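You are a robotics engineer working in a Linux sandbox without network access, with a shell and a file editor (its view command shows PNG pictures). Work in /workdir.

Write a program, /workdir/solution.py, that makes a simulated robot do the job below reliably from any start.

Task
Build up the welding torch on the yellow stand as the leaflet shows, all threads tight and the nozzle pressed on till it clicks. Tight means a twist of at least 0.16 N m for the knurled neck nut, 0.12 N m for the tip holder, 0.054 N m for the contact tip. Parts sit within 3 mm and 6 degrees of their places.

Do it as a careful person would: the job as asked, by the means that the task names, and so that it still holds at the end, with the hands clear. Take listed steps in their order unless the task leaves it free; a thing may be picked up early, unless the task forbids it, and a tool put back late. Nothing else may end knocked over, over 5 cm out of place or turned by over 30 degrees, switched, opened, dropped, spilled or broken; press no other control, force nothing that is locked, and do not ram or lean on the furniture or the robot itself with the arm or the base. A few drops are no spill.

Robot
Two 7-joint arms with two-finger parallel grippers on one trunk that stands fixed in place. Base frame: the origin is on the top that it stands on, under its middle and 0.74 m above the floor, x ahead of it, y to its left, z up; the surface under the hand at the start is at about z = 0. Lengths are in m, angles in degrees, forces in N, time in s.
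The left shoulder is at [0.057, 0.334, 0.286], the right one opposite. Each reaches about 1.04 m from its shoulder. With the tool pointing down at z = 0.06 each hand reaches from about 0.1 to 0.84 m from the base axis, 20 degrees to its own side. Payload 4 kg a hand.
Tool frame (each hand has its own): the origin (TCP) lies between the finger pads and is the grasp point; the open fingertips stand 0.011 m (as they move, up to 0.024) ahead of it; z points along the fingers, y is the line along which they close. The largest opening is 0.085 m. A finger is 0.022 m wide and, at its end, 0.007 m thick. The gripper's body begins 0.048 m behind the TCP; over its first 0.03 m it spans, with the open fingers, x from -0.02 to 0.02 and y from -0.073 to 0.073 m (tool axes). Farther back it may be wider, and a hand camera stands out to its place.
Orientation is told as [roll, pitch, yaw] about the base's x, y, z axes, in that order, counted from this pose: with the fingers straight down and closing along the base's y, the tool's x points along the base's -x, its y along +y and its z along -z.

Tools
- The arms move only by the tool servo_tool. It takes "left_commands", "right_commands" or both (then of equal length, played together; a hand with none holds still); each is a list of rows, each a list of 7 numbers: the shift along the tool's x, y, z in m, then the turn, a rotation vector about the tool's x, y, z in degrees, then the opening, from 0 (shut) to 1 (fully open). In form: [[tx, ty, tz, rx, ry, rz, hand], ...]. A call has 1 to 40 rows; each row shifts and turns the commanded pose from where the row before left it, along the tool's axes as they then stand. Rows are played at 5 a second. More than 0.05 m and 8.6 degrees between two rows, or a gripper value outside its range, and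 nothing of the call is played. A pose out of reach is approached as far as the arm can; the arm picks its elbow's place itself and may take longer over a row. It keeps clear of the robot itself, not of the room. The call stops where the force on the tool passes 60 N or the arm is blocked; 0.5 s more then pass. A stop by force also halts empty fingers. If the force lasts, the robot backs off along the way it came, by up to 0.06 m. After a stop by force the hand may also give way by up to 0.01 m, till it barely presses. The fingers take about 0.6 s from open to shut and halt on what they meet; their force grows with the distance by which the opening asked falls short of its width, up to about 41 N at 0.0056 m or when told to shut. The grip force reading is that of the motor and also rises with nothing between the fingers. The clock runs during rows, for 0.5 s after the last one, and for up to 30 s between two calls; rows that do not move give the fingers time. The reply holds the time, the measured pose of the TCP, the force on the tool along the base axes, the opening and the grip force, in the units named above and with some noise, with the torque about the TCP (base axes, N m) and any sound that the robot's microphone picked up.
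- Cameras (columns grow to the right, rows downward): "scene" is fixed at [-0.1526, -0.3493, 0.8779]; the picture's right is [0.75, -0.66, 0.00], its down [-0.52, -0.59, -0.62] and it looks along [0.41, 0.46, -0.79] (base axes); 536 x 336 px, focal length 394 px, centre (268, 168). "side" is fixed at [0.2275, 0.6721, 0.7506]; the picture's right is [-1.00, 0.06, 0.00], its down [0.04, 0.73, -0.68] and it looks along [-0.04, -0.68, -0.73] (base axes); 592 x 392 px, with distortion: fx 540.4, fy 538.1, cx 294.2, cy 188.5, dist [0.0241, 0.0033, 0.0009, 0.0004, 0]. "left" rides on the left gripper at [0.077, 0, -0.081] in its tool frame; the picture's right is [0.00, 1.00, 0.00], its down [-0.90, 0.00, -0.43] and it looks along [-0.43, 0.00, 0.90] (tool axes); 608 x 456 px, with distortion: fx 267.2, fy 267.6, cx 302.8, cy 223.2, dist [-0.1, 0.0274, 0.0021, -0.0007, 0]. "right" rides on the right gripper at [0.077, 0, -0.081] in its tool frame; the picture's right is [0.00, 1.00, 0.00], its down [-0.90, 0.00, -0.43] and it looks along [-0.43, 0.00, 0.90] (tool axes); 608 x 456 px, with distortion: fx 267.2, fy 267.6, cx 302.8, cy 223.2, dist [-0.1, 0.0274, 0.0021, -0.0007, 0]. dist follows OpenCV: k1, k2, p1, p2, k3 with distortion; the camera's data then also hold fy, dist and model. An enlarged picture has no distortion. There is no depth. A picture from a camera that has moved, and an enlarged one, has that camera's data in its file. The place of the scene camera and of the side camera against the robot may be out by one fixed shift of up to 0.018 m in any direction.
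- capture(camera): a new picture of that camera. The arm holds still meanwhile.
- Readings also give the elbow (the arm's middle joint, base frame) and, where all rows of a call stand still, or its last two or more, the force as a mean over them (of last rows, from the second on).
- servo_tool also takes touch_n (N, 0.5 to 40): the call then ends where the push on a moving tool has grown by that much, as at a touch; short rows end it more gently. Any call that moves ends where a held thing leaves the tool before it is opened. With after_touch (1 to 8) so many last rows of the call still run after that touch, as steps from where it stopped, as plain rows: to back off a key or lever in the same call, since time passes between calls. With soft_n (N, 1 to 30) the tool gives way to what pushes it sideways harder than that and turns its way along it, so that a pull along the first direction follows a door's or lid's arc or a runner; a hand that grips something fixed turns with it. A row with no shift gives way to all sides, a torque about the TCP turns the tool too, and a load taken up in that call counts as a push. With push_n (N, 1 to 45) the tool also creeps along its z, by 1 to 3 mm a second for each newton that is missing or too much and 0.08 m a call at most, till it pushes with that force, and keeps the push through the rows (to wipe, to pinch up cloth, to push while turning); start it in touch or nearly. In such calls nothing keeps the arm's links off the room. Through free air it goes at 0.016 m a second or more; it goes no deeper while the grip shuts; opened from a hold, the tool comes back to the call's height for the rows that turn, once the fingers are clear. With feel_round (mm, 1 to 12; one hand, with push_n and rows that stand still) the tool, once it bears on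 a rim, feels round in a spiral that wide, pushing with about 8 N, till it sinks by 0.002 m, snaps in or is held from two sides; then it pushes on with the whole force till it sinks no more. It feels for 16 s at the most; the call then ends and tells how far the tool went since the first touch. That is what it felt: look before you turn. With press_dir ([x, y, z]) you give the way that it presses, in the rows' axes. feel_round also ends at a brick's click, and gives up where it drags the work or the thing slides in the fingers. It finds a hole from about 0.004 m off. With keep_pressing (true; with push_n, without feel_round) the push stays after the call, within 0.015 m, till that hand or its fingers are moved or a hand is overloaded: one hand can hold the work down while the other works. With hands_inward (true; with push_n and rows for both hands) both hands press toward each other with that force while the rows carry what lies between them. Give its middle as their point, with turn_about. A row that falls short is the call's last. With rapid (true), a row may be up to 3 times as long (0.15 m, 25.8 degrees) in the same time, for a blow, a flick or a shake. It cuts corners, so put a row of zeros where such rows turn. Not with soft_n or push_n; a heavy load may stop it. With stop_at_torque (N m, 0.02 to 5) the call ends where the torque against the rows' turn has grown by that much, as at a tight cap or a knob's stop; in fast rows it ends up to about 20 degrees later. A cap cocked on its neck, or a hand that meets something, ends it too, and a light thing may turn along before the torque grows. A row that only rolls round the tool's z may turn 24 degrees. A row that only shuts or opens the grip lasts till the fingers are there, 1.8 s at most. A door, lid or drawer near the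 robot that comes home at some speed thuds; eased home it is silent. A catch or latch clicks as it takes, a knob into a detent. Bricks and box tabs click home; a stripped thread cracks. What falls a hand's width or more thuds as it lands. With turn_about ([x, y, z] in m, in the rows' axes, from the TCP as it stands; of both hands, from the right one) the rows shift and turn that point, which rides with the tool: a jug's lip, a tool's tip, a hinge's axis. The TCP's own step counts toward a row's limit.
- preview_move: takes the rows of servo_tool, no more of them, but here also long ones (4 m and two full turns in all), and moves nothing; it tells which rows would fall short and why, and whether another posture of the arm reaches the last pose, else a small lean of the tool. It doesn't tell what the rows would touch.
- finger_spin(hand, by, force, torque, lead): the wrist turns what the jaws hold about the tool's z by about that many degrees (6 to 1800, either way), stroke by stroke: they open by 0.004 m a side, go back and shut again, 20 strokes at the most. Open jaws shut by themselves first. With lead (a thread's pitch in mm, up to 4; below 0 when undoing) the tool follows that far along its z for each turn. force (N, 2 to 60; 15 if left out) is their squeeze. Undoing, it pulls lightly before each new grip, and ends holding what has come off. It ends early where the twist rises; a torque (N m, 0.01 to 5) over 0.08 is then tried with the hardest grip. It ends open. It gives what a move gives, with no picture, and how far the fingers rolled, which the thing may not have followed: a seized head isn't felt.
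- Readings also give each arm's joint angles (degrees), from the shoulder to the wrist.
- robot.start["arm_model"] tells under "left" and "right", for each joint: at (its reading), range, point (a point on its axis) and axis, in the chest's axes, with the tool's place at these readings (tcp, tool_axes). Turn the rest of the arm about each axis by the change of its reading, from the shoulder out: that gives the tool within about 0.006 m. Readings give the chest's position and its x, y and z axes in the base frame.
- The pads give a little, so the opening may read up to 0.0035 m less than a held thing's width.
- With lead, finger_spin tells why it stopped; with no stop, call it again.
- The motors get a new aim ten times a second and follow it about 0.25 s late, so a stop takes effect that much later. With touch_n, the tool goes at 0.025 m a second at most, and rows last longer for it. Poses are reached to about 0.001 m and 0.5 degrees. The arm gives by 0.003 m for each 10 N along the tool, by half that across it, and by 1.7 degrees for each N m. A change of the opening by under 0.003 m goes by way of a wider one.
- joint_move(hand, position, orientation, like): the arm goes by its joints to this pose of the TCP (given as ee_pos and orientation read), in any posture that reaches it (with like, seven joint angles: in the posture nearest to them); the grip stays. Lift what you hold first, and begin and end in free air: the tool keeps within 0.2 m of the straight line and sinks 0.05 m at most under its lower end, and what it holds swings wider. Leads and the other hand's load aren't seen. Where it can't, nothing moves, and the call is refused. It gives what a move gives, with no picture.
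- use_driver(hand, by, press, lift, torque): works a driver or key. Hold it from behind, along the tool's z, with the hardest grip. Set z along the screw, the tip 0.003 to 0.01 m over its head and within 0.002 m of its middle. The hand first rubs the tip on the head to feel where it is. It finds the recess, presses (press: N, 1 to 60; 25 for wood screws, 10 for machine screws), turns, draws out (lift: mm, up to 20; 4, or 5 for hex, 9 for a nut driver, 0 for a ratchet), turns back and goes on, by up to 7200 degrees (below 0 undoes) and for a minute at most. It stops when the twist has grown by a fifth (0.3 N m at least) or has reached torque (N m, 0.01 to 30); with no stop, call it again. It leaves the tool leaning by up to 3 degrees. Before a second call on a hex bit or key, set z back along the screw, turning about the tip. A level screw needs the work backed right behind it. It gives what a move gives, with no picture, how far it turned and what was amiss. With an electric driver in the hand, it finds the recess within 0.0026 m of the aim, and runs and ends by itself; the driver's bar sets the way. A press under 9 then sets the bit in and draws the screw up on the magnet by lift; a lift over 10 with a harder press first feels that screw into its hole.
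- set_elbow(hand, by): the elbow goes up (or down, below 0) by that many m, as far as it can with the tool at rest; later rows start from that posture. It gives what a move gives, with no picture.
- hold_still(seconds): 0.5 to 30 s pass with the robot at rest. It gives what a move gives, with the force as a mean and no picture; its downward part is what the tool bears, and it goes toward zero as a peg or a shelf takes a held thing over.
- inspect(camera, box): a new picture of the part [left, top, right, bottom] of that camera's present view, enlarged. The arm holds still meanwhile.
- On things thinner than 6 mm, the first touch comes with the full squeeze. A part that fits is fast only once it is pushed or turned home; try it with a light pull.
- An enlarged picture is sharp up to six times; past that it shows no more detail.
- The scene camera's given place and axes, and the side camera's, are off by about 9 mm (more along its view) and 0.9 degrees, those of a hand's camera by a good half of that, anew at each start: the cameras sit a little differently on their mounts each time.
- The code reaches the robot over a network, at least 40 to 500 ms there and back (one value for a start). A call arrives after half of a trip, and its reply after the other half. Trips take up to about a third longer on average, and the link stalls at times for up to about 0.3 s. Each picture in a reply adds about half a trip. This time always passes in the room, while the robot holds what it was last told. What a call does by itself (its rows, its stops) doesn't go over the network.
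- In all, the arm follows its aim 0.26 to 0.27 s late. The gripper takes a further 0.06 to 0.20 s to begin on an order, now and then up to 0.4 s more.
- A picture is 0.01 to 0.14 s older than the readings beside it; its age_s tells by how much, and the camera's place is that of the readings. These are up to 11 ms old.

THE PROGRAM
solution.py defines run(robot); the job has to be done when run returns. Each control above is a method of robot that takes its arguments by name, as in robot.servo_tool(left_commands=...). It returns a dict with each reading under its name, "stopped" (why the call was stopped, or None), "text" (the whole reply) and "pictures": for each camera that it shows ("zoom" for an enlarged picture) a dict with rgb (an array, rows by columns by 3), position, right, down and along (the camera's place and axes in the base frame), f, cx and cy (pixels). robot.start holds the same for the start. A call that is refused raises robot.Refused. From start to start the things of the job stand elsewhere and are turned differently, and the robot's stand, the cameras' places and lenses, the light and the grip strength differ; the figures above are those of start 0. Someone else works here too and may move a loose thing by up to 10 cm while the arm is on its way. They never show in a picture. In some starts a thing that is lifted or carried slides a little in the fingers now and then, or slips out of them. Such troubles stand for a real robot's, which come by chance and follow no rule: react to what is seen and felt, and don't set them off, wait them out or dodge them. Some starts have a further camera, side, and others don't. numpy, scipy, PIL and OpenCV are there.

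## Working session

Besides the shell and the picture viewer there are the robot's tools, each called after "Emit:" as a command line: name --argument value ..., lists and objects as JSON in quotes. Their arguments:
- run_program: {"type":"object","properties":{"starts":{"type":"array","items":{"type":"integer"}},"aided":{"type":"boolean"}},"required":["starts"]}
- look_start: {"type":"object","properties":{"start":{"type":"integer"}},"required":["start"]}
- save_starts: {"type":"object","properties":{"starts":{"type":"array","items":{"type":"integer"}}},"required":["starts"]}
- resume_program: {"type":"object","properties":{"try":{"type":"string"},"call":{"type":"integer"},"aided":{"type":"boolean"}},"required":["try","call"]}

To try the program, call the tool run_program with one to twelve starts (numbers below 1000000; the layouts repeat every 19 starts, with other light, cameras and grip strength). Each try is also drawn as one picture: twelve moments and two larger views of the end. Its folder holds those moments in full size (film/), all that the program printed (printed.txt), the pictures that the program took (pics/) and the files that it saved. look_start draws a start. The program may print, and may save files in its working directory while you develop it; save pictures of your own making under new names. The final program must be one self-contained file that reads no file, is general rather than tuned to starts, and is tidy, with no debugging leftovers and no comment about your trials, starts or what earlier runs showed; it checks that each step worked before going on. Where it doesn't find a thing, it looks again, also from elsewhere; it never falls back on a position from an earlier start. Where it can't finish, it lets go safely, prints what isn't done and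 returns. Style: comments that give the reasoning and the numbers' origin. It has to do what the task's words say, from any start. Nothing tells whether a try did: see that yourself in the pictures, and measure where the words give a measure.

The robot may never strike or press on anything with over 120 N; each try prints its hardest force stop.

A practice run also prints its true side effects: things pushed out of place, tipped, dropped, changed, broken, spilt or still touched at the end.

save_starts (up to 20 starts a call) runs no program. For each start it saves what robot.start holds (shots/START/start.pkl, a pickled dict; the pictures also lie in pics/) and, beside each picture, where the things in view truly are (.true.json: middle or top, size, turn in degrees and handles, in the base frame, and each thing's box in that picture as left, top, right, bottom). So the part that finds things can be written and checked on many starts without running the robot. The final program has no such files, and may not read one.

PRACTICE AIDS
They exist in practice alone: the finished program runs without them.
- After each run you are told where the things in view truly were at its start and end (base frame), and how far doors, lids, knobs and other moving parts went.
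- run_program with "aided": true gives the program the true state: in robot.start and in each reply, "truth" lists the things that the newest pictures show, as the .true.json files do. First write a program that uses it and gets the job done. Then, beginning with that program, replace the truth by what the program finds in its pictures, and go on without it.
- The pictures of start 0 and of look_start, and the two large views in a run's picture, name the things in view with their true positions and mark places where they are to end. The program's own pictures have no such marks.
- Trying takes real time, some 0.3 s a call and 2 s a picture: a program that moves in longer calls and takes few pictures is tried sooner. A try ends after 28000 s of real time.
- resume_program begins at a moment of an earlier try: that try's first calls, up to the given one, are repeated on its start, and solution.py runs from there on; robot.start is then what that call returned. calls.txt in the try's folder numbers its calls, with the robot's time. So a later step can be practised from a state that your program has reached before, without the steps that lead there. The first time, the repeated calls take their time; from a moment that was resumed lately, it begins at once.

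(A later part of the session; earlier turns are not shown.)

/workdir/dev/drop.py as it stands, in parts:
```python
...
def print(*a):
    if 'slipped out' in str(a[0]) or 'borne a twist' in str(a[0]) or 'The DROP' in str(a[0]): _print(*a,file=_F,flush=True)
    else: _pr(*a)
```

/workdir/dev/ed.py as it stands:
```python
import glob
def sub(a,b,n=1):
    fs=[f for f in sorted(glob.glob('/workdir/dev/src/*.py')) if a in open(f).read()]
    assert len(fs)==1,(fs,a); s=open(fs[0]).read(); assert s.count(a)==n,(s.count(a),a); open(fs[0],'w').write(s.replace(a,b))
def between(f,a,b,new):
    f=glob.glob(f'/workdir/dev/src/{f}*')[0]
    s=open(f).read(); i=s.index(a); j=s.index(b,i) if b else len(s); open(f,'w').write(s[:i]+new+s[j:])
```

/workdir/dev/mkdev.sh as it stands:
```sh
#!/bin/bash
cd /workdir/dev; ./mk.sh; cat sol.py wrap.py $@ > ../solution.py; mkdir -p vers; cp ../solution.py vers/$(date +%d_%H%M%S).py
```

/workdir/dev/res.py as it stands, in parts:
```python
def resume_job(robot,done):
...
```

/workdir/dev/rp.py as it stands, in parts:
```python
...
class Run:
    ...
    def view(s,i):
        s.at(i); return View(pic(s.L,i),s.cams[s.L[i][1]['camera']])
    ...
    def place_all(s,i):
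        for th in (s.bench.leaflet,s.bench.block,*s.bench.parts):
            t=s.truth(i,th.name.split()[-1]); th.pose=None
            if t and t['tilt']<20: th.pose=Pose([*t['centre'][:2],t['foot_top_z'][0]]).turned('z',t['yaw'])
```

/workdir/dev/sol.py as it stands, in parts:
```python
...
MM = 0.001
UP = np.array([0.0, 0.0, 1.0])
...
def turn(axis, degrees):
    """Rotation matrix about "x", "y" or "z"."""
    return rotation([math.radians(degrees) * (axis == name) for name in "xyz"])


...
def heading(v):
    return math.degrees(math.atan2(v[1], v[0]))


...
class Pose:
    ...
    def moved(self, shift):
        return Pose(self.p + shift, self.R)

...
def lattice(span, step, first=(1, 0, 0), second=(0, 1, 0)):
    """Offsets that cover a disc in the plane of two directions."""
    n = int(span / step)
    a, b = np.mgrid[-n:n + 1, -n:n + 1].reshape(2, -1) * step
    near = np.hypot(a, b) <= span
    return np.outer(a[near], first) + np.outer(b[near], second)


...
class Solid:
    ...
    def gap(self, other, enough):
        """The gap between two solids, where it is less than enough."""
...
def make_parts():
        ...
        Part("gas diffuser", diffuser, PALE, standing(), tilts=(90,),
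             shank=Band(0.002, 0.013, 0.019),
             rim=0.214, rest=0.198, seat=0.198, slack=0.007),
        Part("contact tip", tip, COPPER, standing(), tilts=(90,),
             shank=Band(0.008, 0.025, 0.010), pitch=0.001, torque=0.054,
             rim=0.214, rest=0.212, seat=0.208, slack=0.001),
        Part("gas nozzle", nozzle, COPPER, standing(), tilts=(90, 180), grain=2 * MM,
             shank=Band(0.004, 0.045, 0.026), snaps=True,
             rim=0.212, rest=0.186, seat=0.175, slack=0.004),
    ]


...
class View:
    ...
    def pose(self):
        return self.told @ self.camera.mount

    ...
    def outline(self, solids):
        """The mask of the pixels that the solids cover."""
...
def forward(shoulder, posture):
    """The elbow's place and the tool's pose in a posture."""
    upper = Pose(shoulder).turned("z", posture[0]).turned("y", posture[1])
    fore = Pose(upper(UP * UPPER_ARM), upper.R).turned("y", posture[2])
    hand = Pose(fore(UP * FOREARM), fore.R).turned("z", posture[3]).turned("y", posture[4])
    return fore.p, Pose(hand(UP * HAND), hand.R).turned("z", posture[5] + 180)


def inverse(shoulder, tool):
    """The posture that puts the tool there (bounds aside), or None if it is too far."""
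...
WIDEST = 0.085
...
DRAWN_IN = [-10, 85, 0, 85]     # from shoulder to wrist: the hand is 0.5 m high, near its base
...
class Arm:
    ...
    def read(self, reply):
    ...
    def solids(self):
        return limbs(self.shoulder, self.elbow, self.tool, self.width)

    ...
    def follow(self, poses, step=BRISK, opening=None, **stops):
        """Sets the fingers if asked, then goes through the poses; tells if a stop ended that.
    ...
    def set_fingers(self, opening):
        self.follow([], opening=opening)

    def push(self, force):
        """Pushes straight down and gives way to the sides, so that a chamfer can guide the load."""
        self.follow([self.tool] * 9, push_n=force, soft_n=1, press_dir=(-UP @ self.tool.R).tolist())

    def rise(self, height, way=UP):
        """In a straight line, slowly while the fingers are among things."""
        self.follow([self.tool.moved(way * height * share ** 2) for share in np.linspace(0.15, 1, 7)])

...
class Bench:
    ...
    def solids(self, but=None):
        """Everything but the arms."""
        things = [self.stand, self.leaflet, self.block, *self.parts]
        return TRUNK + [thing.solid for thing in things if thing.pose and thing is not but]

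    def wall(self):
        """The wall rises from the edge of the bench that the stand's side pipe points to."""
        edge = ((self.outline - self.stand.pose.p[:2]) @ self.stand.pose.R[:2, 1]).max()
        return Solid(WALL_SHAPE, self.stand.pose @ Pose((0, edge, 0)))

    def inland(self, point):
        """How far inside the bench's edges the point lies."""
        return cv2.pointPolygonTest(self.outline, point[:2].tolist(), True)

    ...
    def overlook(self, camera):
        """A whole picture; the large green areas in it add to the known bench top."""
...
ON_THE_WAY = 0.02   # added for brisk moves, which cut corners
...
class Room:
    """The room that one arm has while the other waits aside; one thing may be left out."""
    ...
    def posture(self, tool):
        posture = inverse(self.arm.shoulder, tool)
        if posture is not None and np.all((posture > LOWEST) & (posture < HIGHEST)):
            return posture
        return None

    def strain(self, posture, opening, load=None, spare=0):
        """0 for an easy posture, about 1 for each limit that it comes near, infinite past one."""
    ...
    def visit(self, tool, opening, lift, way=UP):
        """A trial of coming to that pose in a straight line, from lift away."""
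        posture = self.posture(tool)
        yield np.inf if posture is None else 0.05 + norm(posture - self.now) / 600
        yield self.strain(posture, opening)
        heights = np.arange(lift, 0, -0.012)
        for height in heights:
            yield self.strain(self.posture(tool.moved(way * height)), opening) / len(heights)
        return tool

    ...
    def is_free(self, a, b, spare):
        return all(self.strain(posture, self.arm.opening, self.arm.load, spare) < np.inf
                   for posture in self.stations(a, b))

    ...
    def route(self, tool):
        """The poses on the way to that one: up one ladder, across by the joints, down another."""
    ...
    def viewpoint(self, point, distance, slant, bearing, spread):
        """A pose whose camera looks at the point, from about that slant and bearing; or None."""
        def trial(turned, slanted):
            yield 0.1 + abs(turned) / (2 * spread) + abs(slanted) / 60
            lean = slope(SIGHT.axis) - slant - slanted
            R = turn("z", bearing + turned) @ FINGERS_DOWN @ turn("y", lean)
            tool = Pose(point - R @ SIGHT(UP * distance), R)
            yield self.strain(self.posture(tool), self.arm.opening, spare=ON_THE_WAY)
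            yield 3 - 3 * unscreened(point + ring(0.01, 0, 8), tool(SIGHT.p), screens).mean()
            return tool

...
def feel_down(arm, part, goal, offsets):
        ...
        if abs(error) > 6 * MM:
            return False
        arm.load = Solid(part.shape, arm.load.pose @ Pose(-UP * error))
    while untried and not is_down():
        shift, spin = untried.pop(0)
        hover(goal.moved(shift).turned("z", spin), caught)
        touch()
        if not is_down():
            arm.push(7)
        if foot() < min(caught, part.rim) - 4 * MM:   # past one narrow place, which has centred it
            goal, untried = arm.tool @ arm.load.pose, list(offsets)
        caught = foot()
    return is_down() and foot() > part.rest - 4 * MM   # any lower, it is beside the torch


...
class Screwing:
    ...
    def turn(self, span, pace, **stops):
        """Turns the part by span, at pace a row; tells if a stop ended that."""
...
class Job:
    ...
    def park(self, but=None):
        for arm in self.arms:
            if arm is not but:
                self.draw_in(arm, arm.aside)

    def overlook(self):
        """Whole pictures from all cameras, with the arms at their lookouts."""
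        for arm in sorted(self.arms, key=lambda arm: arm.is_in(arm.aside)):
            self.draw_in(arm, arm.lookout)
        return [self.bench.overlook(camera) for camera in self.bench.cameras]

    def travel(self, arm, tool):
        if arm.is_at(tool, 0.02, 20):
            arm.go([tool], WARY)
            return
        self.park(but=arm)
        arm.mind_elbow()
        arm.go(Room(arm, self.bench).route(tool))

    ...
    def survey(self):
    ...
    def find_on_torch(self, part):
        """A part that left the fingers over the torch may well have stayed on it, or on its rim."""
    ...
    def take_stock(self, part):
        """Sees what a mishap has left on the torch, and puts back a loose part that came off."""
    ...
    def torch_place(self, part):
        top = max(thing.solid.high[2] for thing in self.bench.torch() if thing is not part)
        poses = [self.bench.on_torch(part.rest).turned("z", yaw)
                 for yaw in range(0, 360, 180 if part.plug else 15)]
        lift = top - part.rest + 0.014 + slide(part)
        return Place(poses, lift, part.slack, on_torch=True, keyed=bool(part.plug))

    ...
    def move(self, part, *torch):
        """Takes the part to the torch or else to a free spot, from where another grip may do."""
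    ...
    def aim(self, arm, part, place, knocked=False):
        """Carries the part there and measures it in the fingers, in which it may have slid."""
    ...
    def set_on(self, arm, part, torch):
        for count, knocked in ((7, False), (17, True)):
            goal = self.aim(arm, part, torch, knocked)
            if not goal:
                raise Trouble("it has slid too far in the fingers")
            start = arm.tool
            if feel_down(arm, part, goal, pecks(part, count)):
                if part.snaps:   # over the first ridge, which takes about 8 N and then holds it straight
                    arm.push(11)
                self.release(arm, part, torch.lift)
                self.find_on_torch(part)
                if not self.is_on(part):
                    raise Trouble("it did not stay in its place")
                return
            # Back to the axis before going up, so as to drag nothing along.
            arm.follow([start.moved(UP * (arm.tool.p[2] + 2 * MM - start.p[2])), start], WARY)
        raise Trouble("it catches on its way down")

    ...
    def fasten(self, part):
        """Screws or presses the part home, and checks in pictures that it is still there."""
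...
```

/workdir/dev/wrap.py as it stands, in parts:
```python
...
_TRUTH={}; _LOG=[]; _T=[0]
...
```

```bash
cd /workdir/dev; export OMP_NUM_THREADS=1 OPENBLAS_NUM_THREADS=1; cat > b1.py <<'P'
from rp import *
R=Run('035_start129'); i=next(i for i,l in enumerate(R.L) if 'touch_n' in l[1])
R.place_all(i); B=R.bench
for j in range(i):
    if R.L[j][0]=='capture':
        v=R.view(j); c=R.cams[R.L[j][1]['camera']]; c.capture=lambda v=v:v; B.overlook(c)
print(B.outline.round(2).tolist(), B.wall().pose.p)
for arm in B.arms:
    outward = np.r_[-60 * arm.side, DRAWN_IN, 0]
    if Room(arm, B).is_free(arm.lookout, outward, ON_THE_WAY): arm.aside = outward
    arm.elbow,arm.tool=forward(arm.shoulder,arm.aside); print(arm.aside)
L=B.arms[0]
for p in ([-.18,-.25,0],[.23,.28,0],[-.07,-.32,0],[-.18,.05,0],[-.07,.02,0],[-.07,.28,0]):
    p=np.array(p); room=Room(L,B); t=room.viewpoint(p,.45,10,heading(L.shoulder-p),180)
    if t:
        print(p,t.p,room.posture(t).round()); rt=room.route(t); print('   ',len(rt),[inverse(L.shoulder,x).round().tolist() for x in rt[::5]])
    else: print(p,None)
P
python b1.py
```

```text
[[0.75, -0.44999998807907104], [0.75, 0.5400000214576721], [0.75, 0.5899999737739563], [0.75, 0.6000000238418579], [0.7400000095367432, 0.6100000143051147], [0.699999988079071, 0.6100000143051147], [0.6399999856948853, 0.6100000143051147], [0.20999999344348907, 0.6200000047683716], [0.1899999976158142, 0.6200000047683716], [-0.10000000149011612, 0.6000000238418579], [-0.10000000149011612, 0.6000000238418579], [-0.10000000149011612, 0.5899999737739563], [-0.10000000149011612, 0.5799999833106995], [-0.11999999731779099, 0.20999999344348907], [-0.11999999731779099, -0.2800000011920929], [-0.11999999731779099, -0.41999998688697815], [-0.11999999731779099, -0.5799999833106995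], [-0.10999999940395355, -0.6600000262260437], [-0.03999999910593033, -0.6899999976158142], [0.03999999910593033, -0.6899999976158142], [0.4099999964237213, -0.699999988079071], [0.6800000071525574, -0.699999988079071], [0.7300000190734863, -0.699999988079071], [0.7400000095367432, -0.6899999976158142], [0.75, -0.6700000166893005], [0.75, -0.6600000262260437], [0.75, -0.6000000238418579], [0.75, -0.550000011920929]] [ 0.7552 -0.0412  0.    ]
[ 60 -10  85   0  85   0]
[-60 -10  85   0  85   0]
[-0.18 -0.25  0.  ] [-0.1056 -0.1929  0.3325] [-93.  16.  93. -35.  51.  67.]
    54 [[60.0, -10.0, 85.0, -0.0, 85.0, -0.0], [28.0, -10.0, 85.0, 0.0, 85.0, 8.0], [-4.0, -10.0, 85.0, 0.0, 85.0, 16.0], [-36.0, -10.0, 85.0, 0.0, 85.0, 24.0], [-68.0, -10.0, 85.0, -0.0, 85.0, 31.0], [-93.0, -10.0, 85.0, -0.0, 85.0, 38.0], [-93.0, 3.0, 63.0, -10.0, 91.0, 38.0], [-93.0, 17.0, 39.0, -22.0, 98.0, 38.0], [-93.0, 18.0, 45.0, -26.0, 91.0, 43.0], [-93.0, 14.0, 66.0, -27.0, 76.0, 50.0], [-93.0, 14.0, 85.0, -31.0, 60.0, 60.0]]
[0.23 0.28 0.  ] [0.2545 0.2728 0.3445] [-16. -27. 120.   0.  72.  -0.]
    16 [[60.0, -10.0, 85.0, -0.0, 85.0, -0.0], [33.0, -16.0, 98.0, -0.0, 80.0, -0.0], [5.0, -22.0, 110.0, -0.0, 75.0, 0.0], [-16.0, -27.0, 120.0, 0.0, 72.0, -0.0]]
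[-0.07 -0.32  0.  ] [ 0.0162 -0.1457  0.2856] [ -91.   15.   95.   -7.   57. -152.]
    34 [[60.0, -10.0, 85.0, -0.0, 85.0, -0.0], [36.0, -6.0, 86.0, -1.0, 81.0, -24.0], [13.0, -2.0, 88.0, -2.0, 76.0, -47.0], [-11.0, 2.0, 89.0, -3.0, 72.0, -71.0], [-35.0, 6.0, 91.0, -5.0, 68.0, -95.0], [-58.0, 10.0, 92.0, -6.0, 63.0, -119.0], [-82.0, 14.0, 94.0, -7.0, 59.0, -142.0]]
[-0.18  0.05  0.  ] [-0.119   0.1212  0.3325] [-131.  -30.  132.    0.   43.   -0.]
    38 [[60.0, -10.0, 85.0, -0.0, 85.0, -0.0], [26.0, -13.0, 88.0, -0.0, 83.0, 0.0], [-8.0, -17.0, 91.0, -0.0, 80.0, 0.0], [-42.0, -20.0, 94.0, -0.0, 78.0, -0.0], [-76.0, -24.0, 97.0, 0.0, 75.0, -0.0], [-110.0, -27.0, 100.0, 0.0, 73.0, -0.0], [-131.0, -30.0, 106.0, 0.0, 68.0, -0.0], [-131.0, -31.0, 125.0, 0.0, 51.0, -0.0]]
[-0.07  0.02  0.  ] [0.0429 0.1059 0.315 ] [ -89.  -13.  116.   -4.   74. -126.]
    31 [[60.0, -10.0, 85.0, -0.0, 85.0, -0.0], [34.0, -11.0, 90.0, -1.0, 83.0, -22.0], [8.0, -11.0, 96.0, -1.0, 81.0, -43.0], [-17.0, -12.0, 101.0, -2.0, 79.0, -65.0], [-43.0, -12.0, 107.0, -3.0, 78.0, -87.0], [-69.0, -13.0, 112.0, -3.0, 76.0, -108.0], [-89.0, -13.0, 116.0, -4.0, 74.0, -126.0]]
[-0.07  0.28  0.  ] [-0.0191  0.1476  0.315 ] [-109.  -12.  116.   -3.   80.  -39.]
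    28 [[60.0, -10.0, 85.0, -0.0, 85.0, -0.0], [28.0, -10.0, 91.0, -1.0, 84.0, -8.0], [-5.0, -11.0, 97.0, -1.0, 83.0, -15.0], [-37.0, -11.0, 103.0, -2.0, 82.0, -23.0], [-70.0, -12.0, 109.0, -2.0, 81.0, -30.0], [-102.0, -12.0, 115.0, -3.0, 80.0, -38.0]]
```

```bash
cd /workdir/dev; export OMP_NUM_THREADS=1 OPENBLAS_NUM_THREADS=1; sed -i 's/035_start129/037_start143/' b1.py; python b1.py | cut -c1-700 | tail -n +2;  python - <<'P'
exec(open('b1.py').read().split('L=B.arms')[0].replace('print(B.outline.round(2).tolist(), ','print('))
P
grep -h "fell short\|blocked" ../runs/0[23]*/log.txt | cut -c1-200 | head -20
```

```text
[ -8 -10  85   0  85   0]
[-60 -10  85   0  85   0]
[-0.18 -0.25  0.  ] [-0.1056 -0.1929  0.3325] [-93.  16.  93. -35.  51.  67.]
    50 [[-8.0, -10.0, 85.0, 0.0, 85.0, -0.0], [-33.0, -7.0, 85.0, -0.0, 86.0, 11.0], [-58.0, -4.0, 85.0, -0.0, 88.0, 22.0], [-83.0, -1.0, 85.0, 0.0, 89.0, 33.0], [-93.0, 0.0, 85.0, -8.0, 90.0, 38.0], [-93.0, 0.0, 68.0, -8.0, 90.0, 38.0], [-93.0, 14.0, 44.0, -20.0, 97.0, 38.0], [-93.0, 20.0, 40.0, -26.0, 95.0, 41.0], [-93.0, 15.0, 62.0, -27.0, 80.0, 49.0], [-93.0, 14.0, 82.0, -30.0, 63.0, 58.0]]
[0.23 0.28 0.  ] [0.2423 0.2575 0.3445] [  0. -24. 119. -14.  78.  64.]
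    13 [[-8.0, -10.0, 85.0, 0.0, 85.0, -0.0], [-4.0, -16.0, 100.0, -6.0, 82.0, 29.0], [-1.0, -23.0, 116.0, -13.0, 78.0, 58.0]]
[-0.07 -0.32  0.  ] [ 0.0162 -0.1457  0.2856] [ -91.   15.   95.   -7.   57. -152.]
    28 [[-8.0, -10.0, 85.0, 0.0, 85.0, -0.0], [-24.0, -5.0, 87.0, -1.0, 80.0, -29.0], [-40.0, -0.0, 89.0, -3.0, 74.0, -58.0], [-56.0, 5.0, 91.0, -4.0, 69.0, -88.0], [-72.0, 9.0, 92.0, -6.0, 64.0, -117.0], [-88.0, 14.0, 94.0, -7.0, 58.0, -146.0]]
[-0.18  0.05  0.  ] [-0.3138  0.0029  0.315 ] [-140.   29.   66.    2.   89.   21.]
[0.4405 0.4672 0.    ]
[ -8 -10  85   0  85   0]
[-60 -10  85   0  85   0]
Giving up: the left hand fell short of its aim. Not done: torch neck, knurled neck nut, insulator, tip holder, gas diffuser, contact tip, gas nozzleTraceback (most recent call last):
  File "/workdir/dev/b1.py", line 16, in <module>
    print(p,t.p,room.posture(t).round()); rt=room.route(t); print('   ',len(rt),[inverse(L.shoulder,x).round().tolist() for x in rt[::5]])
                                             ~~~~~~~~~~^^^
  File "/workdir/dev/sol.py", line 1384, in route
    raise Trouble(f"there is no free way for the {self.arm.name} arm")
sol.Trouble: there is no free way for the left arm
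```

```bash
cd /workdir/dev; export OMP_NUM_THREADS=1 OPENBLAS_NUM_THREADS=1; cp -r src src_bak_0730
python - <<'P'
from ed import *
sub('''rim=0.212, rest=0.186, seat=0.175, slack=0.004''','''rim=0.212, rest=0.179, seat=0.175, slack=0.004''')
sub('''            arm.push(7)
''','''            arm.push(11 if part.snaps else 7)   # the nozzle's fit on the insulator takes about 8 N
''')
sub('''                if part.snaps:   # over the first ridge, which takes about 8 N and then holds it straight
                    arm.push(11)
''','')
P
cat > x4.py <<'P'
def _run(robot):
    J=Job(robot); J.survey(); B=J.bench
    _print('wall',B.wall().pose.p)
    for near in ((0.42,-0.25,0),(0.23,0.28,0)):
        near=np.array(near)
        points=[p for p in near+lattice(0.9,0.3) if B.inland(p)>0 and p[0]<0.5]
        for arm in J.arms:
          for p in sorted(points,key=lambda p:norm(p-near)):
            room=Room(arm,B); t=room.viewpoint(p,.45,10,heading(arm.shoulder-p),180)
            if not t: continue
            q=room.posture(t); msg=''
            try: J.travel(arm,t)
            except (Trouble,robot.Refused) as e: msg=str(e)[:110]
            e=forward(arm.shoulder,inverse(arm.shoulder,arm.tool))[0]
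            print('VP',arm.name[0],p[:2],q.round(),'at',inverse(arm.shoulder,arm.tool).round(),'dev',(arm.elbow-e).round(2),'wallgap %.3f'%min(s.gap(B.wall(),0.3) for s in arm.solids[-2:]),np.array(_LOG[-1][2][arm.name+'_joint angles']).round() if isinstance(_LOG[-1][2],dict) else '',msg)
            try: J.park()
            except (Trouble,robot.Refused) as e: print('VP PARK',e)
P
./mkdev.sh x4.py
```

```text
(no output)
```

Emit:
run_program --starts '[1017,1005,1000]' --aided true

```text
start 1017: the program ran to its end; ended at 506 s after 149 calls; force stops 0; side effects: none; picture: runs/043_start1017/film.png
truly, at the start (base frame, m): torch neck middle [0.713, -0.175, 0.065], turned -9.0 degrees; insulator middle [0.052, -0.091, 0.007], turned -121.0 degrees; gas diffuser middle [0.537, -0.067, 0.007], turned 106.0 degrees; knurled neck nut middle [0.154, -0.213, 0.01], turned 23.0 degrees; tip holder middle [0.757, -0.251, 0.014], turned -90.0 degrees; contact tip middle [0.512, -0.051, 0.005], turned -127.0 degrees; gas nozzle middle [0.247, -0.094, 0.034], turned 162.0 degrees; leaflet middle [0.422, 0.238, 0.133], turned -17.0 degrees; nylon block middle [0.684, -0.17, 0.012], turned -9.0 degrees
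truly, at the end (base frame, m): torch neck middle [0.713, -0.175, 0.065], turned -9.0 degrees; insulator middle [0.052, -0.091, 0.007], turned -121.0 degrees; gas diffuser middle [0.537, -0.067, 0.007], turned 106.0 degrees; knurled neck nut middle [0.154, -0.213, 0.01], turned 23.0 degrees; tip holder middle [0.757, -0.251, 0.014], turned -90.0 degrees; contact tip middle [0.512, -0.051, 0.005], turned -127.0 degrees; gas nozzle middle [0.247, -0.094, 0.034], turned 162.0 degrees; leaflet middle [0.422, 0.238, 0.133], turned -17.0 degrees
wall [0.4392 0.4705 0.    ]
real 390 cpu 18 sim 506.1 calls 150 mb 356

start 1005: the program ran to its end; ended at 411 s after 127 calls; force stops 0; side effects: none; picture: runs/043_start1005/film.png
truly, at the start (base frame, m): torch neck middle [0.334, 0.268, 0.065], turned 153.0 degrees; insulator middle [0.553, 0.203, 0.007], turned -50.0 degrees; gas diffuser middle [0.665, 0.313, 0.007], turned -169.0 degrees; knurled neck nut middle [0.824, 0.159, 0.01], turned -19.0 degrees; tip holder middle [0.4, 0.105, 0.014], turned 132.0 degrees; contact tip middle [0.417, 0.043, 0.016], turned -86.0 degrees; gas nozzle middle [0.7, 0.066, 0.034], turned 85.0 degrees; nylon block middle [0.361, 0.255, 0.012], turned 153.0 degrees; leaflet middle [0.663, -0.145, 0.133], turned 177.0 degrees
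truly, at the end (base frame, m): torch neck middle [0.334, 0.268, 0.065], turned 153.0 degrees; insulator middle [0.553, 0.203, 0.007], turned -50.0 degrees; gas diffuser middle [0.665, 0.313, 0.007], turned -169.0 degrees; knurled neck nut middle [0.824, 0.159, 0.01], turned -19.0 degrees; tip holder middle [0.4, 0.105, 0.014], turned 132.0 degrees; contact tip middle [0.417, 0.043, 0.016], turned -86.0 degrees; gas nozzle middle [0.7, 0.066, 0.034], turned 85.0 degrees
wall [ 0.5593 -0.4761  0.    ]
real 319 cpu 14 sim 410.9 calls 128 mb 356

start 1000: the program ran to its end; ended at 595 s after 152 calls; force stops 0; side effects: none; picture: runs/043_start1000/film.png
truly, at the start (base frame, m): torch neck middle [0.213, -0.487, 0.065], turned -115.0 degrees; insulator middle [0.342, 0.026, 0.007], turned -74.0 degrees; gas diffuser middle [0.098, 0.145, 0.007], turned 27.0 degrees; knurled neck nut middle [0.185, 0.257, 0.01], turned -110.0 degrees; tip holder middle [0.244, -0.325, 0.014], turned -70.0 degrees; contact tip middle [0.167, -0.3, 0.016], turned 40.0 degrees; gas nozzle middle [0.216, 0.119, 0.034], turned 8.0 degrees; leaflet middle [0.482, -0.247, 0.133], turned -79.0 degrees; nylon block middle [0.226, -0.46, 0.012], turned -115.0 degrees
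truly, at the end (base frame, m): torch neck middle [0.213, -0.487, 0.065], turned -115.0 degrees; insulator middle [0.342, 0.026, 0.007], turned -74.0 degrees; gas diffuser middle [0.098, 0.145, 0.007], turned 27.0 degrees; knurled neck nut middle [0.185, 0.257, 0.01], turned -110.0 degrees; tip holder middle [0.244, -0.325, 0.014], turned -70.0 degrees; contact tip middle [0.167, -0.3, 0.016], turned 40.0 degrees; gas nozzle middle [0.216, 0.119, 0.034], turned 8.0 degrees
wall [ 0.8153 -0.141   0.    ]
real 431 cpu 15 sim 594.9 calls 153 mb 356
```

```bash
cd /workdir/runs; for s in 1017 1005 1000; do echo $s; grep -E "^VP|REFUSED|blocked" 043_start$s/log.txt | sed -E 's/\. /  /g; s/\.\]/]/g; s/ +/ /g' | sed -E 's/ at \[[^]]*\]//' | cut -c4-230; done
```

```text
1017
l [ 0.42 -0.25] [-58 29 67 0 59 -0] dev [ 0.04 0.02 -0.01] wallgap 0.065 [ 47 30 -20 67 14 59 -9] 
l [ 0.12 -0.25] [-84 3 110 -0 32 0] dev [0.02 0 0 ] wallgap 0.077 [ 46 5 -40 109 7 32 -6] 
l [0.42 0.05] [-38 12 88 -0 65 0] dev [0.02 0.02 0 ] wallgap 0.075 [ 25 13 -17 87 5 65 -4] 
l [0.12 0.05] [-78 5 97 0 73 -0] dev [ 0.03 0.01 -0 ] wallgap 0.075 [ 43 7 -39 96 5 73 -5] 
l [-0.18 -0.25] [-93 16 93 -35 51 67] dev [ 0.11 -0.02 -0.02] wallgap 0.066 [ 57 24 -52 92 -5 44 44] 
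l [0.42 0.35] [ 3 -1 102 -0 63 0] dev [ 0 0.01 -0 ] wallgap 0.071 [ 2 -1 5 103 0 62 -0] 
l [-0.18 0.05] [-140 29 66 2 89 21] dev [-0 0 -0] wallgap 0.062 [ 7 -10 -1 85 -0 85 1] there is no free way for the left arm
l [0.12 0.35] [ 4 -28 121 -2 82 16] dev [-0 0.04 0 ] wallgap 0.047 [ 6 -28 4 121 1 82 10] 
l [-0.18 0.35] [-138 29 85 -21 107 153] dev [ 0 0 -0] wallgap 0.063 [ 6 -10 -1 85 -0 85 0] there is no free way for the left arm
r [ 0.42 -0.25] [ 13 1 101 0 63 -0] dev [ 0 -0.01 0 ] wallgap 0.300 [-21 2 -34 100 1 63 -1] 
r [ 0.12 -0.25] [ 53 -22 118 -0 78 0] dev [-0.12 0.16 -0.03] wallgap 0.300 [-12 -30 -30 117 -18 85 39] 
r [0.42 0.05] [47 21 75 -0 68 0] dev [ 0.07 -0.05 -0.02] wallgap 0.300 [ 20 27 -43 74 23 71 -16] 
r [0.12 0.05] [81 3 99 -0 63 0] dev [ 0.06 -0 -0 ] wallgap 0.300 [ 22 10 -68 98 12 64 -12] 
r [-0.18 -0.25] [124 -25 123 25 73 -73] dev [-0.21 -0.05 -0.03] wallgap 0.300 [ 57 -32 -28 122 -39 96 110] 
r [0.42 0.35] [ 75 20 98 -47 27 65] dev [ 0.11 -0.02 -0.02] wallgap 0.300 [ 42 28 -50 97 74 45 -81] 
r [-0.18 0.05] [88 22 84 14 79 67] dev [ 0.12 0.01 -0.03] wallgap 0.283 [ 56 31 -52 83 10 78 -88] 
r [0.12 0.35] [ 58 19 101 55 47 -92] dev [ 0.11 -0.05 -0.02] wallgap 0.300 [ 21 28 -54 100 -21 33 65] 
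r [-0.18 0.35] [ 95 15 107 52 27 -71] dev [-0.15 0.01 -0.04] wallgap 0.300 [ -40 -28 -111 105 -79 56 89] 
l [0.23 0.28] [ -4 -26 120 -11 75 44] dev [ 0 0.01 -0 ] wallgap 0.049 [ 8 -22 2 114 -8 76 34] the left arm was stopped: stopped in row 10 (left hand): the arm was blocked (upper arm on something outside);
l [-0.07 0.28] [-84 -3 115 -7 80 -28] dev [-0.01 -0 -0 ] wallgap 0.058 [ 39 -2 -42 114 -8 80 -24] 
l [ 0.23 -0.02] [-64 3 98 0 63 -0] dev [ 0.02 0.01 -0 ] wallgap 0.076 [ 35 5 -32 98 4 63 -3] 
l [-0.07 -0.02] [-86 14 89 -4 79 -65] dev [ 0.07 -0 -0.01] wallgap 0.068 [ 58 18 -38 88 7 79 -76] 
l [ 0.23 -0.32] [-70 28 68 -10 60 23] dev [ 0.07 0.02 -0.01] wallgap 0.064 [ 54 31 -29 67 10 60 10] 
l [-0.07 -0.32] [ -91 15 95 -7 57 -152] dev [ 0.06 -0 -0.01] wallgap 0.067 [ 68 18 -32 93 6 57 -163] 
r [0.23 0.28] [74 22 78 0 55 -0] dev [ 0.12 -0.01 -0.03] wallgap 0.300 [ 42 31 -55 77 35 61 -24] 
r [-0.07 0.28] [ 91 10 101 24 38 -41] dev [ 0.1 0.01 -0.02] wallgap 0.300 [ 44 20 -62 100 11 36 11] 
r [ 0.23 -0.02] [ 61 -2 103 -0 63 0] dev [-0.01 0 -0 ] wallgap 0.300 [ -2 -1 -61 102 -2 63 3] 
r [-0.07 -0.02] [ 89 -13 116 4 74 126] dev [-0.29 0.18 -0.11] wallgap 0.300 [-18 -44 -45 116 -34 100 -61] 
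r [ 0.23 -0.32] [ 3 -29 121 -0 72 0] dev [ 0.02 0.13 -0.01] wallgap 0.300 [-34 -30 -14 120 -14 76 25] 
r [-0.07 -0.32] [124 -13 116 3 80 38] dev [-0.31 -0.02 -0.09] wallgap 0.300 [ 20 -40 -47 115 -27 99 24] 
1005
l [ 0.42 -0.25] [-41 23 83 -32 52 62] dev [ 0.02 0.02 -0 ] wallgap 0.300 [ 34 24 -10 83 -26 51 58] 
l [ 0.12 -0.25] [-84 3 110 -0 32 0] dev [ 0.05 0 -0 ] wallgap 0.300 [ 25 9 -65 109 18 33 -16] 
l [0.42 0.05] [-44 22 73 -5 82 69] dev [ 0.09 0.06 -0.02] wallgap 0.300 [ 16 30 -50 72 18 84 51] 
l [0.12 0.05] [-78 -11 111 0 64 -0] dev [-0.15 -0.07 -0.02] wallgap 0.300 [ 0 -22 -50 110 -25 71 33] 
l [0.42 0.35] [ 3 -1 102 -0 63 0] dev [-0 0 0] wallgap 0.300 [-28 -0 -25 102 -0 62 0] 
l [0.12 0.35] [ 18 -28 120 0 82 -0] dev [ 0.03 -0.07 -0 ] wallgap 0.300 [-43 -28 -10 120 -6 83 16] 
r [ 0.42 -0.25] [ 13 1 101 0 63 -0] dev [ 0 -0 0] wallgap 0.075 [ 10 1 -2 101 0 63 0] 
r [ 0.12 -0.25] [ 15 -10 114 2 80 21] dev [-0 0 -0] wallgap 0.063 [ 7 -10 -6 114 -2 80 -19] 
r [0.42 0.05] [ 51 24 71 -12 75 52] dev [ 0.03 -0.02 0 ] wallgap 0.073 [ 41 25 -16 70 20 77 -57] 
r [0.12 0.05] [81 3 99 -0 63 0] dev [ 0.02 -0 -0 ] wallgap 0.082 [ 44 5 -40 98 4 63 -4] 
r [0.42 0.35] [62 43 41 -0 70 0] dev [ 0.03 -0.01 -0.01] wallgap 0.068 [ 56 45 -18 40 16 71 -6] 
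r [0.12 0.35] [ 58 19 101 55 47 -92] dev [ 0.06 -0.03 -0.01] wallgap 0.075 [ 35 21 -30 101 -41 38 82] 
l [0.23 0.28] [-16 -27 120 0 72 -0] dev [-0.01 -0.15 -0.01] wallgap 0.300 [-28 -31 -18 120 -16 76 30] 
l [-0.07 0.28] [-109 -12 116 -3 80 -39] dev [-0.28 -0.03 -0.08] wallgap 0.300 [ 11 -36 -50 115 -26 95 14] 
l [ 0.23 -0.02] [-64 3 98 0 63 -0] dev [ 0.05 0.02 -0 ] wallgap 0.300 [ 10 9 -62 96 11 64 -10] 
l [-0.07 -0.02] [-93 24 75 -3 85 -42] dev [ 0.12 -0.03 -0.03] wallgap 0.270 [ 62 32 -54 74 22 88 -63] 
l [ 0.23 -0.32] [-75 14 96 0 34 -0] dev [ 0.1 0.01 -0.02] wallgap 0.300 [ 38 22 -52 94 34 40 -27] 
l [-0.07 -0.32] [-84 8 116 -57 27 78] dev [ 0.09 0 -0.01] wallgap 0.300 [ 35 16 -59 115 -23 17 49] 
r [0.23 0.28] [74 39 46 0 80 -0] dev [ 0.05 -0.01 -0.01] wallgap 0.066 [ 65 41 -24 46 18 81 -8] 
r [-0.07 0.28] [ 71 12 110 57 48 -98] dev [ 0.06 -0.01 -0 ] wallgap 0.077 [ 42 15 -34 109 -47 41 89] 
r [ 0.23 -0.02] [ 61 -2 103 -0 63 0] dev [-0 0 0] wallgap 0.066 [ 30 -1 -30 103 -1 63 2] 
r [-0.07 -0.02] [ 38 2 123 39 84 -134] dev [ 0.01 -0.01 -0 ] wallgap 0.075 [ 27 2 -11 122 -39 84 133] 
r [ 0.23 -0.32] [ 3 -29 121 -0 72 0] dev [-0 -0.01 0 ] wallgap 0.060 [ 5 -29 0 121 1 72 -2] 
r [-0.07 -0.32] [ 98 -3 115 7 80 26] dev [-0.01 -0 0 ] wallgap 0.061 [ 45 -2 -50 114 -8 80 -23] 
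1000
l [ 0.42 -0.25] [-58 29 67 0 59 -0] dev [ 0.03 0.02 -0 ] wallgap 0.300 [ 50 30 -14 66 9 59 -6] 
l [ 0.12 -0.25] [-84 3 110 -0 32 0] dev [ 0.06 -0 -0 ] wallgap 0.300 [ 26 9 -65 108 20 33 -17] 
l [0.42 0.05] [-38 12 88 -0 65 0] dev [ 0.05 0.06 -0.01] wallgap 0.300 [ 4 18 -46 86 17 66 -14] 
l [ 0.42 -0.55] [-68 41 63 0 30 -0] dev [ 0.08 0.02 -0.02] wallgap 0.300 [ 53 45 -32 62 39 36 -24] 
l [0.12 0.05] [-78 -11 111 0 64 -0] dev [-0.14 -0.07 -0.02] wallgap 0.300 [ 0 -21 -50 110 -25 71 33] 
l [ 0.12 -0.55] [-63 59 27 -43 78 71] dev [ 0.06 0.02 -0.02] wallgap 0.300 [ 54 63 -46 27 1 73 61] 
l [0.42 0.35] [ 3 -1 102 -0 63 0] dev [-0 0 0] wallgap 0.300 [-29 0 -26 102 -0 63 0] 
l [0.12 0.35] [ 18 -28 120 0 82 -0] dev [ 0.03 -0.07 -0 ] wallgap 0.300 [-43 -28 -11 120 -7 82 16] 
r [ 0.42 -0.25] [ 13 1 101 0 63 -0] dev [ 0 -0.01 0 ] wallgap 0.300 [-21 1 -34 100 1 63 -1] 
r [ 0.12 -0.25] [ 53 -22 118 -0 78 0] dev [-0.11 0.16 -0.03] wallgap 0.300 [-13 -30 -30 117 -18 85 39] 
r [0.42 0.05] [47 21 75 -0 68 0] dev [ 0.07 -0.05 -0.01] wallgap 0.300 [ 21 27 -43 74 23 71 -16] 
r [ 0.42 -0.55] [-31 8 93 0 64 0] dev [-0.01 -0.02 -0 ] wallgap 0.300 [-41 8 -11 92 2 64 -2] 
r [0.12 0.05] [81 3 99 -0 63 0] dev [ 0.06 -0 -0 ] wallgap 0.300 [ 21 10 -69 97 13 64 -12] 
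r [ 0.12 -0.55] [-75 -20 117 0 67 -0] dev [-0.03 -0.01 0 ] wallgap 0.300 [-66 -20 5 117 3 67 -5] 
r [0.42 0.35] [62 43 41 -0 70 0] dev [ 0.06 -0.02 -0.01] wallgap 0.300 [ 51 46 -35 40 30 73 -12] 
r [0.12 0.35] [ 58 19 101 55 47 -92] dev [ 0.11 -0.05 -0.03] wallgap 0.300 [ 20 28 -55 100 -21 33 65] 
l [0.23 0.28] [-16 -27 120 0 72 -0] dev [-0.01 -0.15 -0.01] wallgap 0.300 [-28 -31 -18 120 -16 75 29] 
l [-0.07 0.28] [-109 -12 116 -3 80 -39] dev [-0.28 -0.03 -0.08] wallgap 0.300 [ 11 -37 -49 115 -26 95 15] 
l [ 0.23 -0.02] [-64 3 98 0 63 -0] dev [ 0.05 0.02 -0 ] wallgap 0.300 [ 10 9 -63 97 11 63 -10] 
l [-0.07 -0.02] [-86 14 89 -4 79 -65] dev [ 0.11 -0.01 -0.02] wallgap 0.300 [ 46 23 -58 88 15 81 -84] 
l [ 0.23 -0.32] [-70 28 68 -10 60 23] dev [ 0.1 0.02 -0.02] wallgap 0.300 [ 46 35 -48 67 25 62 2] 
l [ 0.23 -0.62] [-71 46 53 -26 41 38] dev [ 0.09 0.02 -0.02] wallgap 0.300 [ 56 52 -40 51 20 41 14] 
r [0.23 0.28] [74 39 46 0 80 -0] dev [ 0.08 -0.01 -0.02] wallgap 0.300 [ 60 44 -41 45 31 83 -14] 
r [-0.07 0.28] [ 71 12 110 57 48 -98] dev [ 0.12 -0.03 -0.02] wallgap 0.300 [ 25 23 -61 109 -28 33 74] 
r [ 0.23 -0.02] [ 61 -2 103 -0 63 0] dev [-0.01 0 0 ] wallgap 0.300 [ -2 -1 -62 102 -2 63 3] 
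r [-0.07 -0.02] [ 89 -13 116 4 74 126] dev [-0.28 0.18 -0.1 ] wallgap 0.300 [-18 -43 -46 116 -34 99 -61] 
r [ 0.23 -0.32] [ 3 -29 121 -0 72 0] dev [ 0.02 0.12 -0.01] wallgap 0.300 [-33 -31 -14 121 -14 75 25] 
r [ 0.23 -0.62] [-60 -4 105 0 63 -0] dev [-0.01 -0 0 ] wallgap 0.300 [-56 -5 4 106 0 63 0] 
```

```bash
cd /workdir/dev; export OMP_NUM_THREADS=1 OPENBLAS_NUM_THREADS=1
python - <<'P'
from ed import *
sub('''            yield self.strain(self.posture(tool), self.arm.opening, spare=ON_THE_WAY)
            yield 3 - 3''','''            posture = self.posture(tool)
            # An arm that leans or reaches backward swings its elbow aside, toward the wall or the pole.
            yield np.inf if posture is None or abs(posture[0]) > 90 or posture[1] < DRAWN_IN[0] else 0
            yield self.strain(posture, self.arm.opening, spare=ON_THE_WAY)
            yield 3 - 3''')
P
cat > x5.py <<'P'
def _run(robot):
    J=resume_job(robot,6); arm=J.arms[1]; arm.opening=0.01
    arm.push(25); arm.push(25); arm.follow([arm.tool.moved(UP*0.01)],touch_n=30)
    arm.rise(0.05); arm.set_fingers(WIDEST)
    part=J.bench.parts[-1]; J.handled=part
    J.find_on_torch(part); aim=J.aim
    for k,(r,a) in enumerate([(0,0),(1.2,30),(1.2,150),(1.2,270),(1.8,0),(1.8,100),(1.8,210),(2.3,300)]):
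        J.aim=lambda *x,**y:aim(*x,**y).moved(turn('z',a)@[r*MM,0,0]); n=len(_LOG); msg='ok'
        try:
            J.move(part,J.torch_place(part)); t=dict(_TRUTH['gas nozzle'])
            if k%2: J.fasten(part)
        except Trouble as e:
            msg=str(e); J.take_stock(part); t=_TRUTH['gas nozzle']
        F=max(norm(np.array(l[2][h+'_wrist_force'][:2])) for l in _LOG[n:] if l[0]=='servo_tool' for h in('left','right'))
        _print(r,a,msg,'pushes',sum('push_n' in l[1] for l in _LOG[n:]),t['centre'],t['tilt'],_TRUTH['gas nozzle']['centre'],_TRUTH['gas nozzle']['tilt'],'Fside %.1f'%F)
    J.park()
P
./mkdev.sh res.py x5.py; awk 'length>105' sol.py; cat fake.py | head -80
```

```text
"""Kinematic stand-in for the robot with perfect vision: tests plans and logic."""
import sys,time
from u import *
import sol
from sol import *
from tr import truth
STANDS=json.load(open('/workdir/dev/stands.json'))
def rpy(R): return Rotation.from_matrix(R@FINGERS_DOWN).as_euler('xyz',degrees=True)
class Fake:
    class Refused(Exception): pass
    def __init__(s,k,edit=None):
        s.start=st=pickle.load(open(f'/workdir/shots/{k}/start.pkl','rb')); s.t=0; s.calls=0;s.pics=0
        T={**truth(k+19),**truth(k)}; p,y=STANDS[str(k)]
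        s.parts={p.name:p for p in make_parts()}
        s.true={'stand':Pose(p).turned('z',y)}
        for n,t in T.items():
            c=np.array(t['centre'])
            if t['tilt']>45: s.true[n]=Pose(c*(1,1,0)).turned('z',{9:122,10:60}[k])@tipped(s.parts[n].shape,90)[0]
            else: s.true[n]=Pose([*c[:2],t['foot_top_z'][0]]).turned('z',t['yaw'])
        if 'nylon block' not in s.true:
            N=s.true['torch neck']; s.true['nylon block']=min((N@Pose((d,0,-0.01)) for d in(-.03,.03)),key=lambda P:norm(P.p-p))
        if edit: edit(s)
        s.tool={n:Pose(st[n+'_ee_pos'],FINGERS_DOWN) for n in('left','right')}; s.w={'left':.085,'right':.085}; s.held={}; s.turn={}
    def reply(s,stopped=None,**k):
        r={'stopped':stopped,**k}; s.calls+=1
        for n,T in s.tool.items():
            q=inverse(SHOULDERS[n],T); assert q is not None,'out of reach'
            r|={n+'_wrist_force':[0,0,0],n+'_torque':[0,0,s.tq(n)],n+'_ee_pos':T.p,n+'_orientation':rpy(T.R),n+'_width':s.w[n],n+'_elbow':forward(SHOULDERS[n],q)[0]}
        return r
    def tq(s,n):
        if n not in s.held or not s.held[n][2]: return 0
        m=s.held[n][0]; return max(0,s.turn.get(m,0)-s.parts[m].thread)*0.02
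    def hold_still(s,seconds): s.t+=seconds; return s.reply()
    def joint_move(s,hand,position,orientation,like):
        s.tool[hand]=Pose(position,Rotation.from_euler('xyz',orientation,degrees=True).as_matrix()@FINGERS_DOWN); s.t+=3; return s.reply()
    def servo_tool(s,left_commands=None,right_commands=None,touch_n=None,stop_at_torque=None,**kw):
        n='left' if left_commands else 'right'; s.t+=0.8; S=s.true['stand'].p
        for row in left_commands or right_commands:
            row=np.array(row); assert norm(row[:3])<=0.05 and norm(row[3:6])<=8.6 and 0<=row[6]<=1
            s.t+=0.2; old=s.tool[n]; T=s.tool[n]=old@Pose(row[:3],rotation(np.radians(row[3:6]))); w=row[6]*.085
            if abs(w-s.w[n])>0.001 and not (w==0 and n in s.held): s.t+=0.6
            if w>0:
                s.w[n]=w; s.held.pop(n,None)
                if touch_n and touch_n>15 and T.p[2]<0.268: s.true['gas nozzle']=Pose(S+UP*0.175); return s.reply('touch',heard='snap')
            elif n not in s.held:
                s.w[n]=0
                d={m:Solid(p.shape,s.true[m]).distance(T([[x,0,z] for x in np.linspace(-.011,.011,12) for z in (0,0.01,0.018,0.022)])).min() for m,p in s.parts.items()}
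                c=[m for m in d if d[m]<-0.001]
                if c: m=c[-1]; s.parts[m].by_foot=s.job_parts[m].by_foot; s.held[n]=(m,T.inv()@s.true[m],norm((s.true[m].p-S)[:2])<0.005); s.w[n]=((s.held[n][2] and s.parts[m].flats) or s.parts[m].band).width
            else:
                m,L,on=s.held[n]; P=s.true[m]=T@L; p=s.parts[m]
                if on:
                    s.turn[m]=s.turn.get(m,0)-np.degrees(rotvec(T.R@old.R.T)[2])
                    if stop_at_torque and s.turn[m]>(p.rest-p.seat)/p.pitch*360: return s.reply('torque')
                elif touch_n and T.p[2]<old.p[2]:
                    under=(p.rest if norm((P.p-S)[:2])<0.0015 else p.rim)-P.p[2] if norm((P.p-S)[:2])<0.005 else -P(p.shape.corners)[:,2].min()
                    if under>0: s.tool[n]=T.moved(UP*under); s.true[m]=s.tool[n]@L; return s.reply('touch')
        return s.reply()
def setup(k,edit=None,verbose=True):
    F=Fake(k,edit)
    def see(self,thing):
        F.job_parts={p.name:p for p in self.parts}; F.pics+=1; thing.pose=F.true[thing.name]; return True
    Bench.spot=lambda self,c,thing,*a: see(self,thing)
    Bench.find=lambda self,thing,v: see(self,thing)
    def close_ups(self,part,pose,d): n=min(2,len(self.watchers(part,pose))); F.pics+=n; F.looks+=str(n); return [part.__class__ and type("V",(),{"pose":Pose((0,0,1))})]*min(n,1)
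    Bench.close_ups=close_ups
    sol.locate=lambda v,part,*a: Fit(F.true[part.name],[1],1,1,1)
    def overlook(self,c): self.outline=np.float32(F.true['stand']([[-.64,-.3,0],[.64,-.3,0],[.64,.55,0],[-.64,.55,0]])[:,:2])
    Bench.overlook=overlook
    def look(self,c,*a): F.pics+=1; F.looks=getattr(F,'looks','')+c.name[0]; c.calibrated=c.name!='side'; return object()
    Bench.look=look
    sol.sweep=lambda v,t,poses,o:poses
    sol.fit=lambda v,t,p,*a,**k:Fit(p,[1],1,1,1); sol.reconcile=lambda s,p,pl:(p,0)
    return F
def lean(part,tool):
    g=part.pose.inv()@tool; return round(np.degrees(np.arctan2(g.R[2,0],-g.R[2,2])))
_pp,_ps=sol.plan_pick,sol.plan_strokes
def pp(rooms,part,place,*sh):
    t=time.time(); C=_pp(rooms,part,place,*sh); t=time.time()-t; c=C and (*C[0][:3],C[1])
    if len(rooms)>1 or not c: print(f'[{part.name.split()[-1]}',f'{c[0].name[0]} {lean(part,c[1])} z{c[1].p[2]*1e3:.0f}'+' narrow'*bool(c[2]<part.band.width+.009)+' END'*bool(C[0].way[2]<1)+' P'*place.index(c[3]) if c else 'NONE',f'{t:.0f}s]',end=' '); return C
```

Emit:
resume_program --try "038_start127" --call 502 --aided true

```text
start 127: the program ran to its end; ended at 2154 s after 399 calls; force stops 0; side effects: ts nozzle was dropped, not set down; ts neck was dropped, not set down; picture: runs/044_start127/film.png
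truly, at the start (base frame, m): torch neck middle [0.722, -0.057, 0.065], turned 11.0 degrees; insulator middle [0.259, -0.119, 0.007], turned -32.0 degrees; gas diffuser middle [0.293, -0.004, 0.007], turned -17.0 degrees; knurled neck nut middle [0.172, -0.165, 0.01], turned -135.0 degrees; tip holder middle [0.539, -0.27, 0.014], turned 104.0 degrees; contact tip middle [0.825, -0.078, 0.016], turned -102.0 degrees; gas nozzle middle [0.211, -0.25, 0.034], turned -21.0 degrees; leaflet middle [0.531, 0.191, 0.133], turned 10.0 degrees; nylon block middle [0.693, -0.062, 0.012], turned 11.0 degrees
truly, at the end (base frame, m): torch neck middle [0.44, -0.11, 0.138], turned -180.0 degrees; insulator middle [0.44, -0.11, 0.179], turned 32.0 degrees; knurled neck nut middle [0.44, -0.11, 0.098], turned -111.0 degrees; contact tip middle [0.44, -0.11, 0.224], turned -18.0 degrees; gas nozzle middle [0.44, -0.11, 0.208], turned -136.0 degrees; leaflet middle [0.531, 0.191, 0.133], turned 10.0 degrees
0 0 ok pushes 1 [0.44, -0.11, 0.213] 1 [0.44, -0.11, 0.213] 1 Fside 1.7
1.2 30 ok pushes 2 [0.44, -0.11, 0.215] 1 [0.44, -0.11, 0.208] 0 Fside 1.8
1.2 150 ok pushes 6 [0.44, -0.108, 0.215] 5 [0.44, -0.108, 0.215] 5 Fside 3.3
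1.2 270 ok pushes 1 [0.44, -0.11, 0.213] 1 [0.44, -0.11, 0.208] 0 Fside 2.4
1.8 0 ok pushes 23 [0.441, -0.111, 0.213] 2 [0.441, -0.111, 0.213] 2 Fside 2.3
1.8 100 ok pushes 24 [0.44, -0.11, 0.214] 2 [0.44, -0.11, 0.208] 0 Fside 3.5
1.8 210 ok pushes 1 [0.44, -0.11, 0.213] 0 [0.44, -0.11, 0.213] 0 Fside 1.5
2.3 300 ok pushes 15 [0.44, -0.11, 0.214] 0 [0.44, -0.11, 0.208] 0 Fside 2.7
real 1784 cpu 297 sim 2153.5 calls 400 mb 198
```

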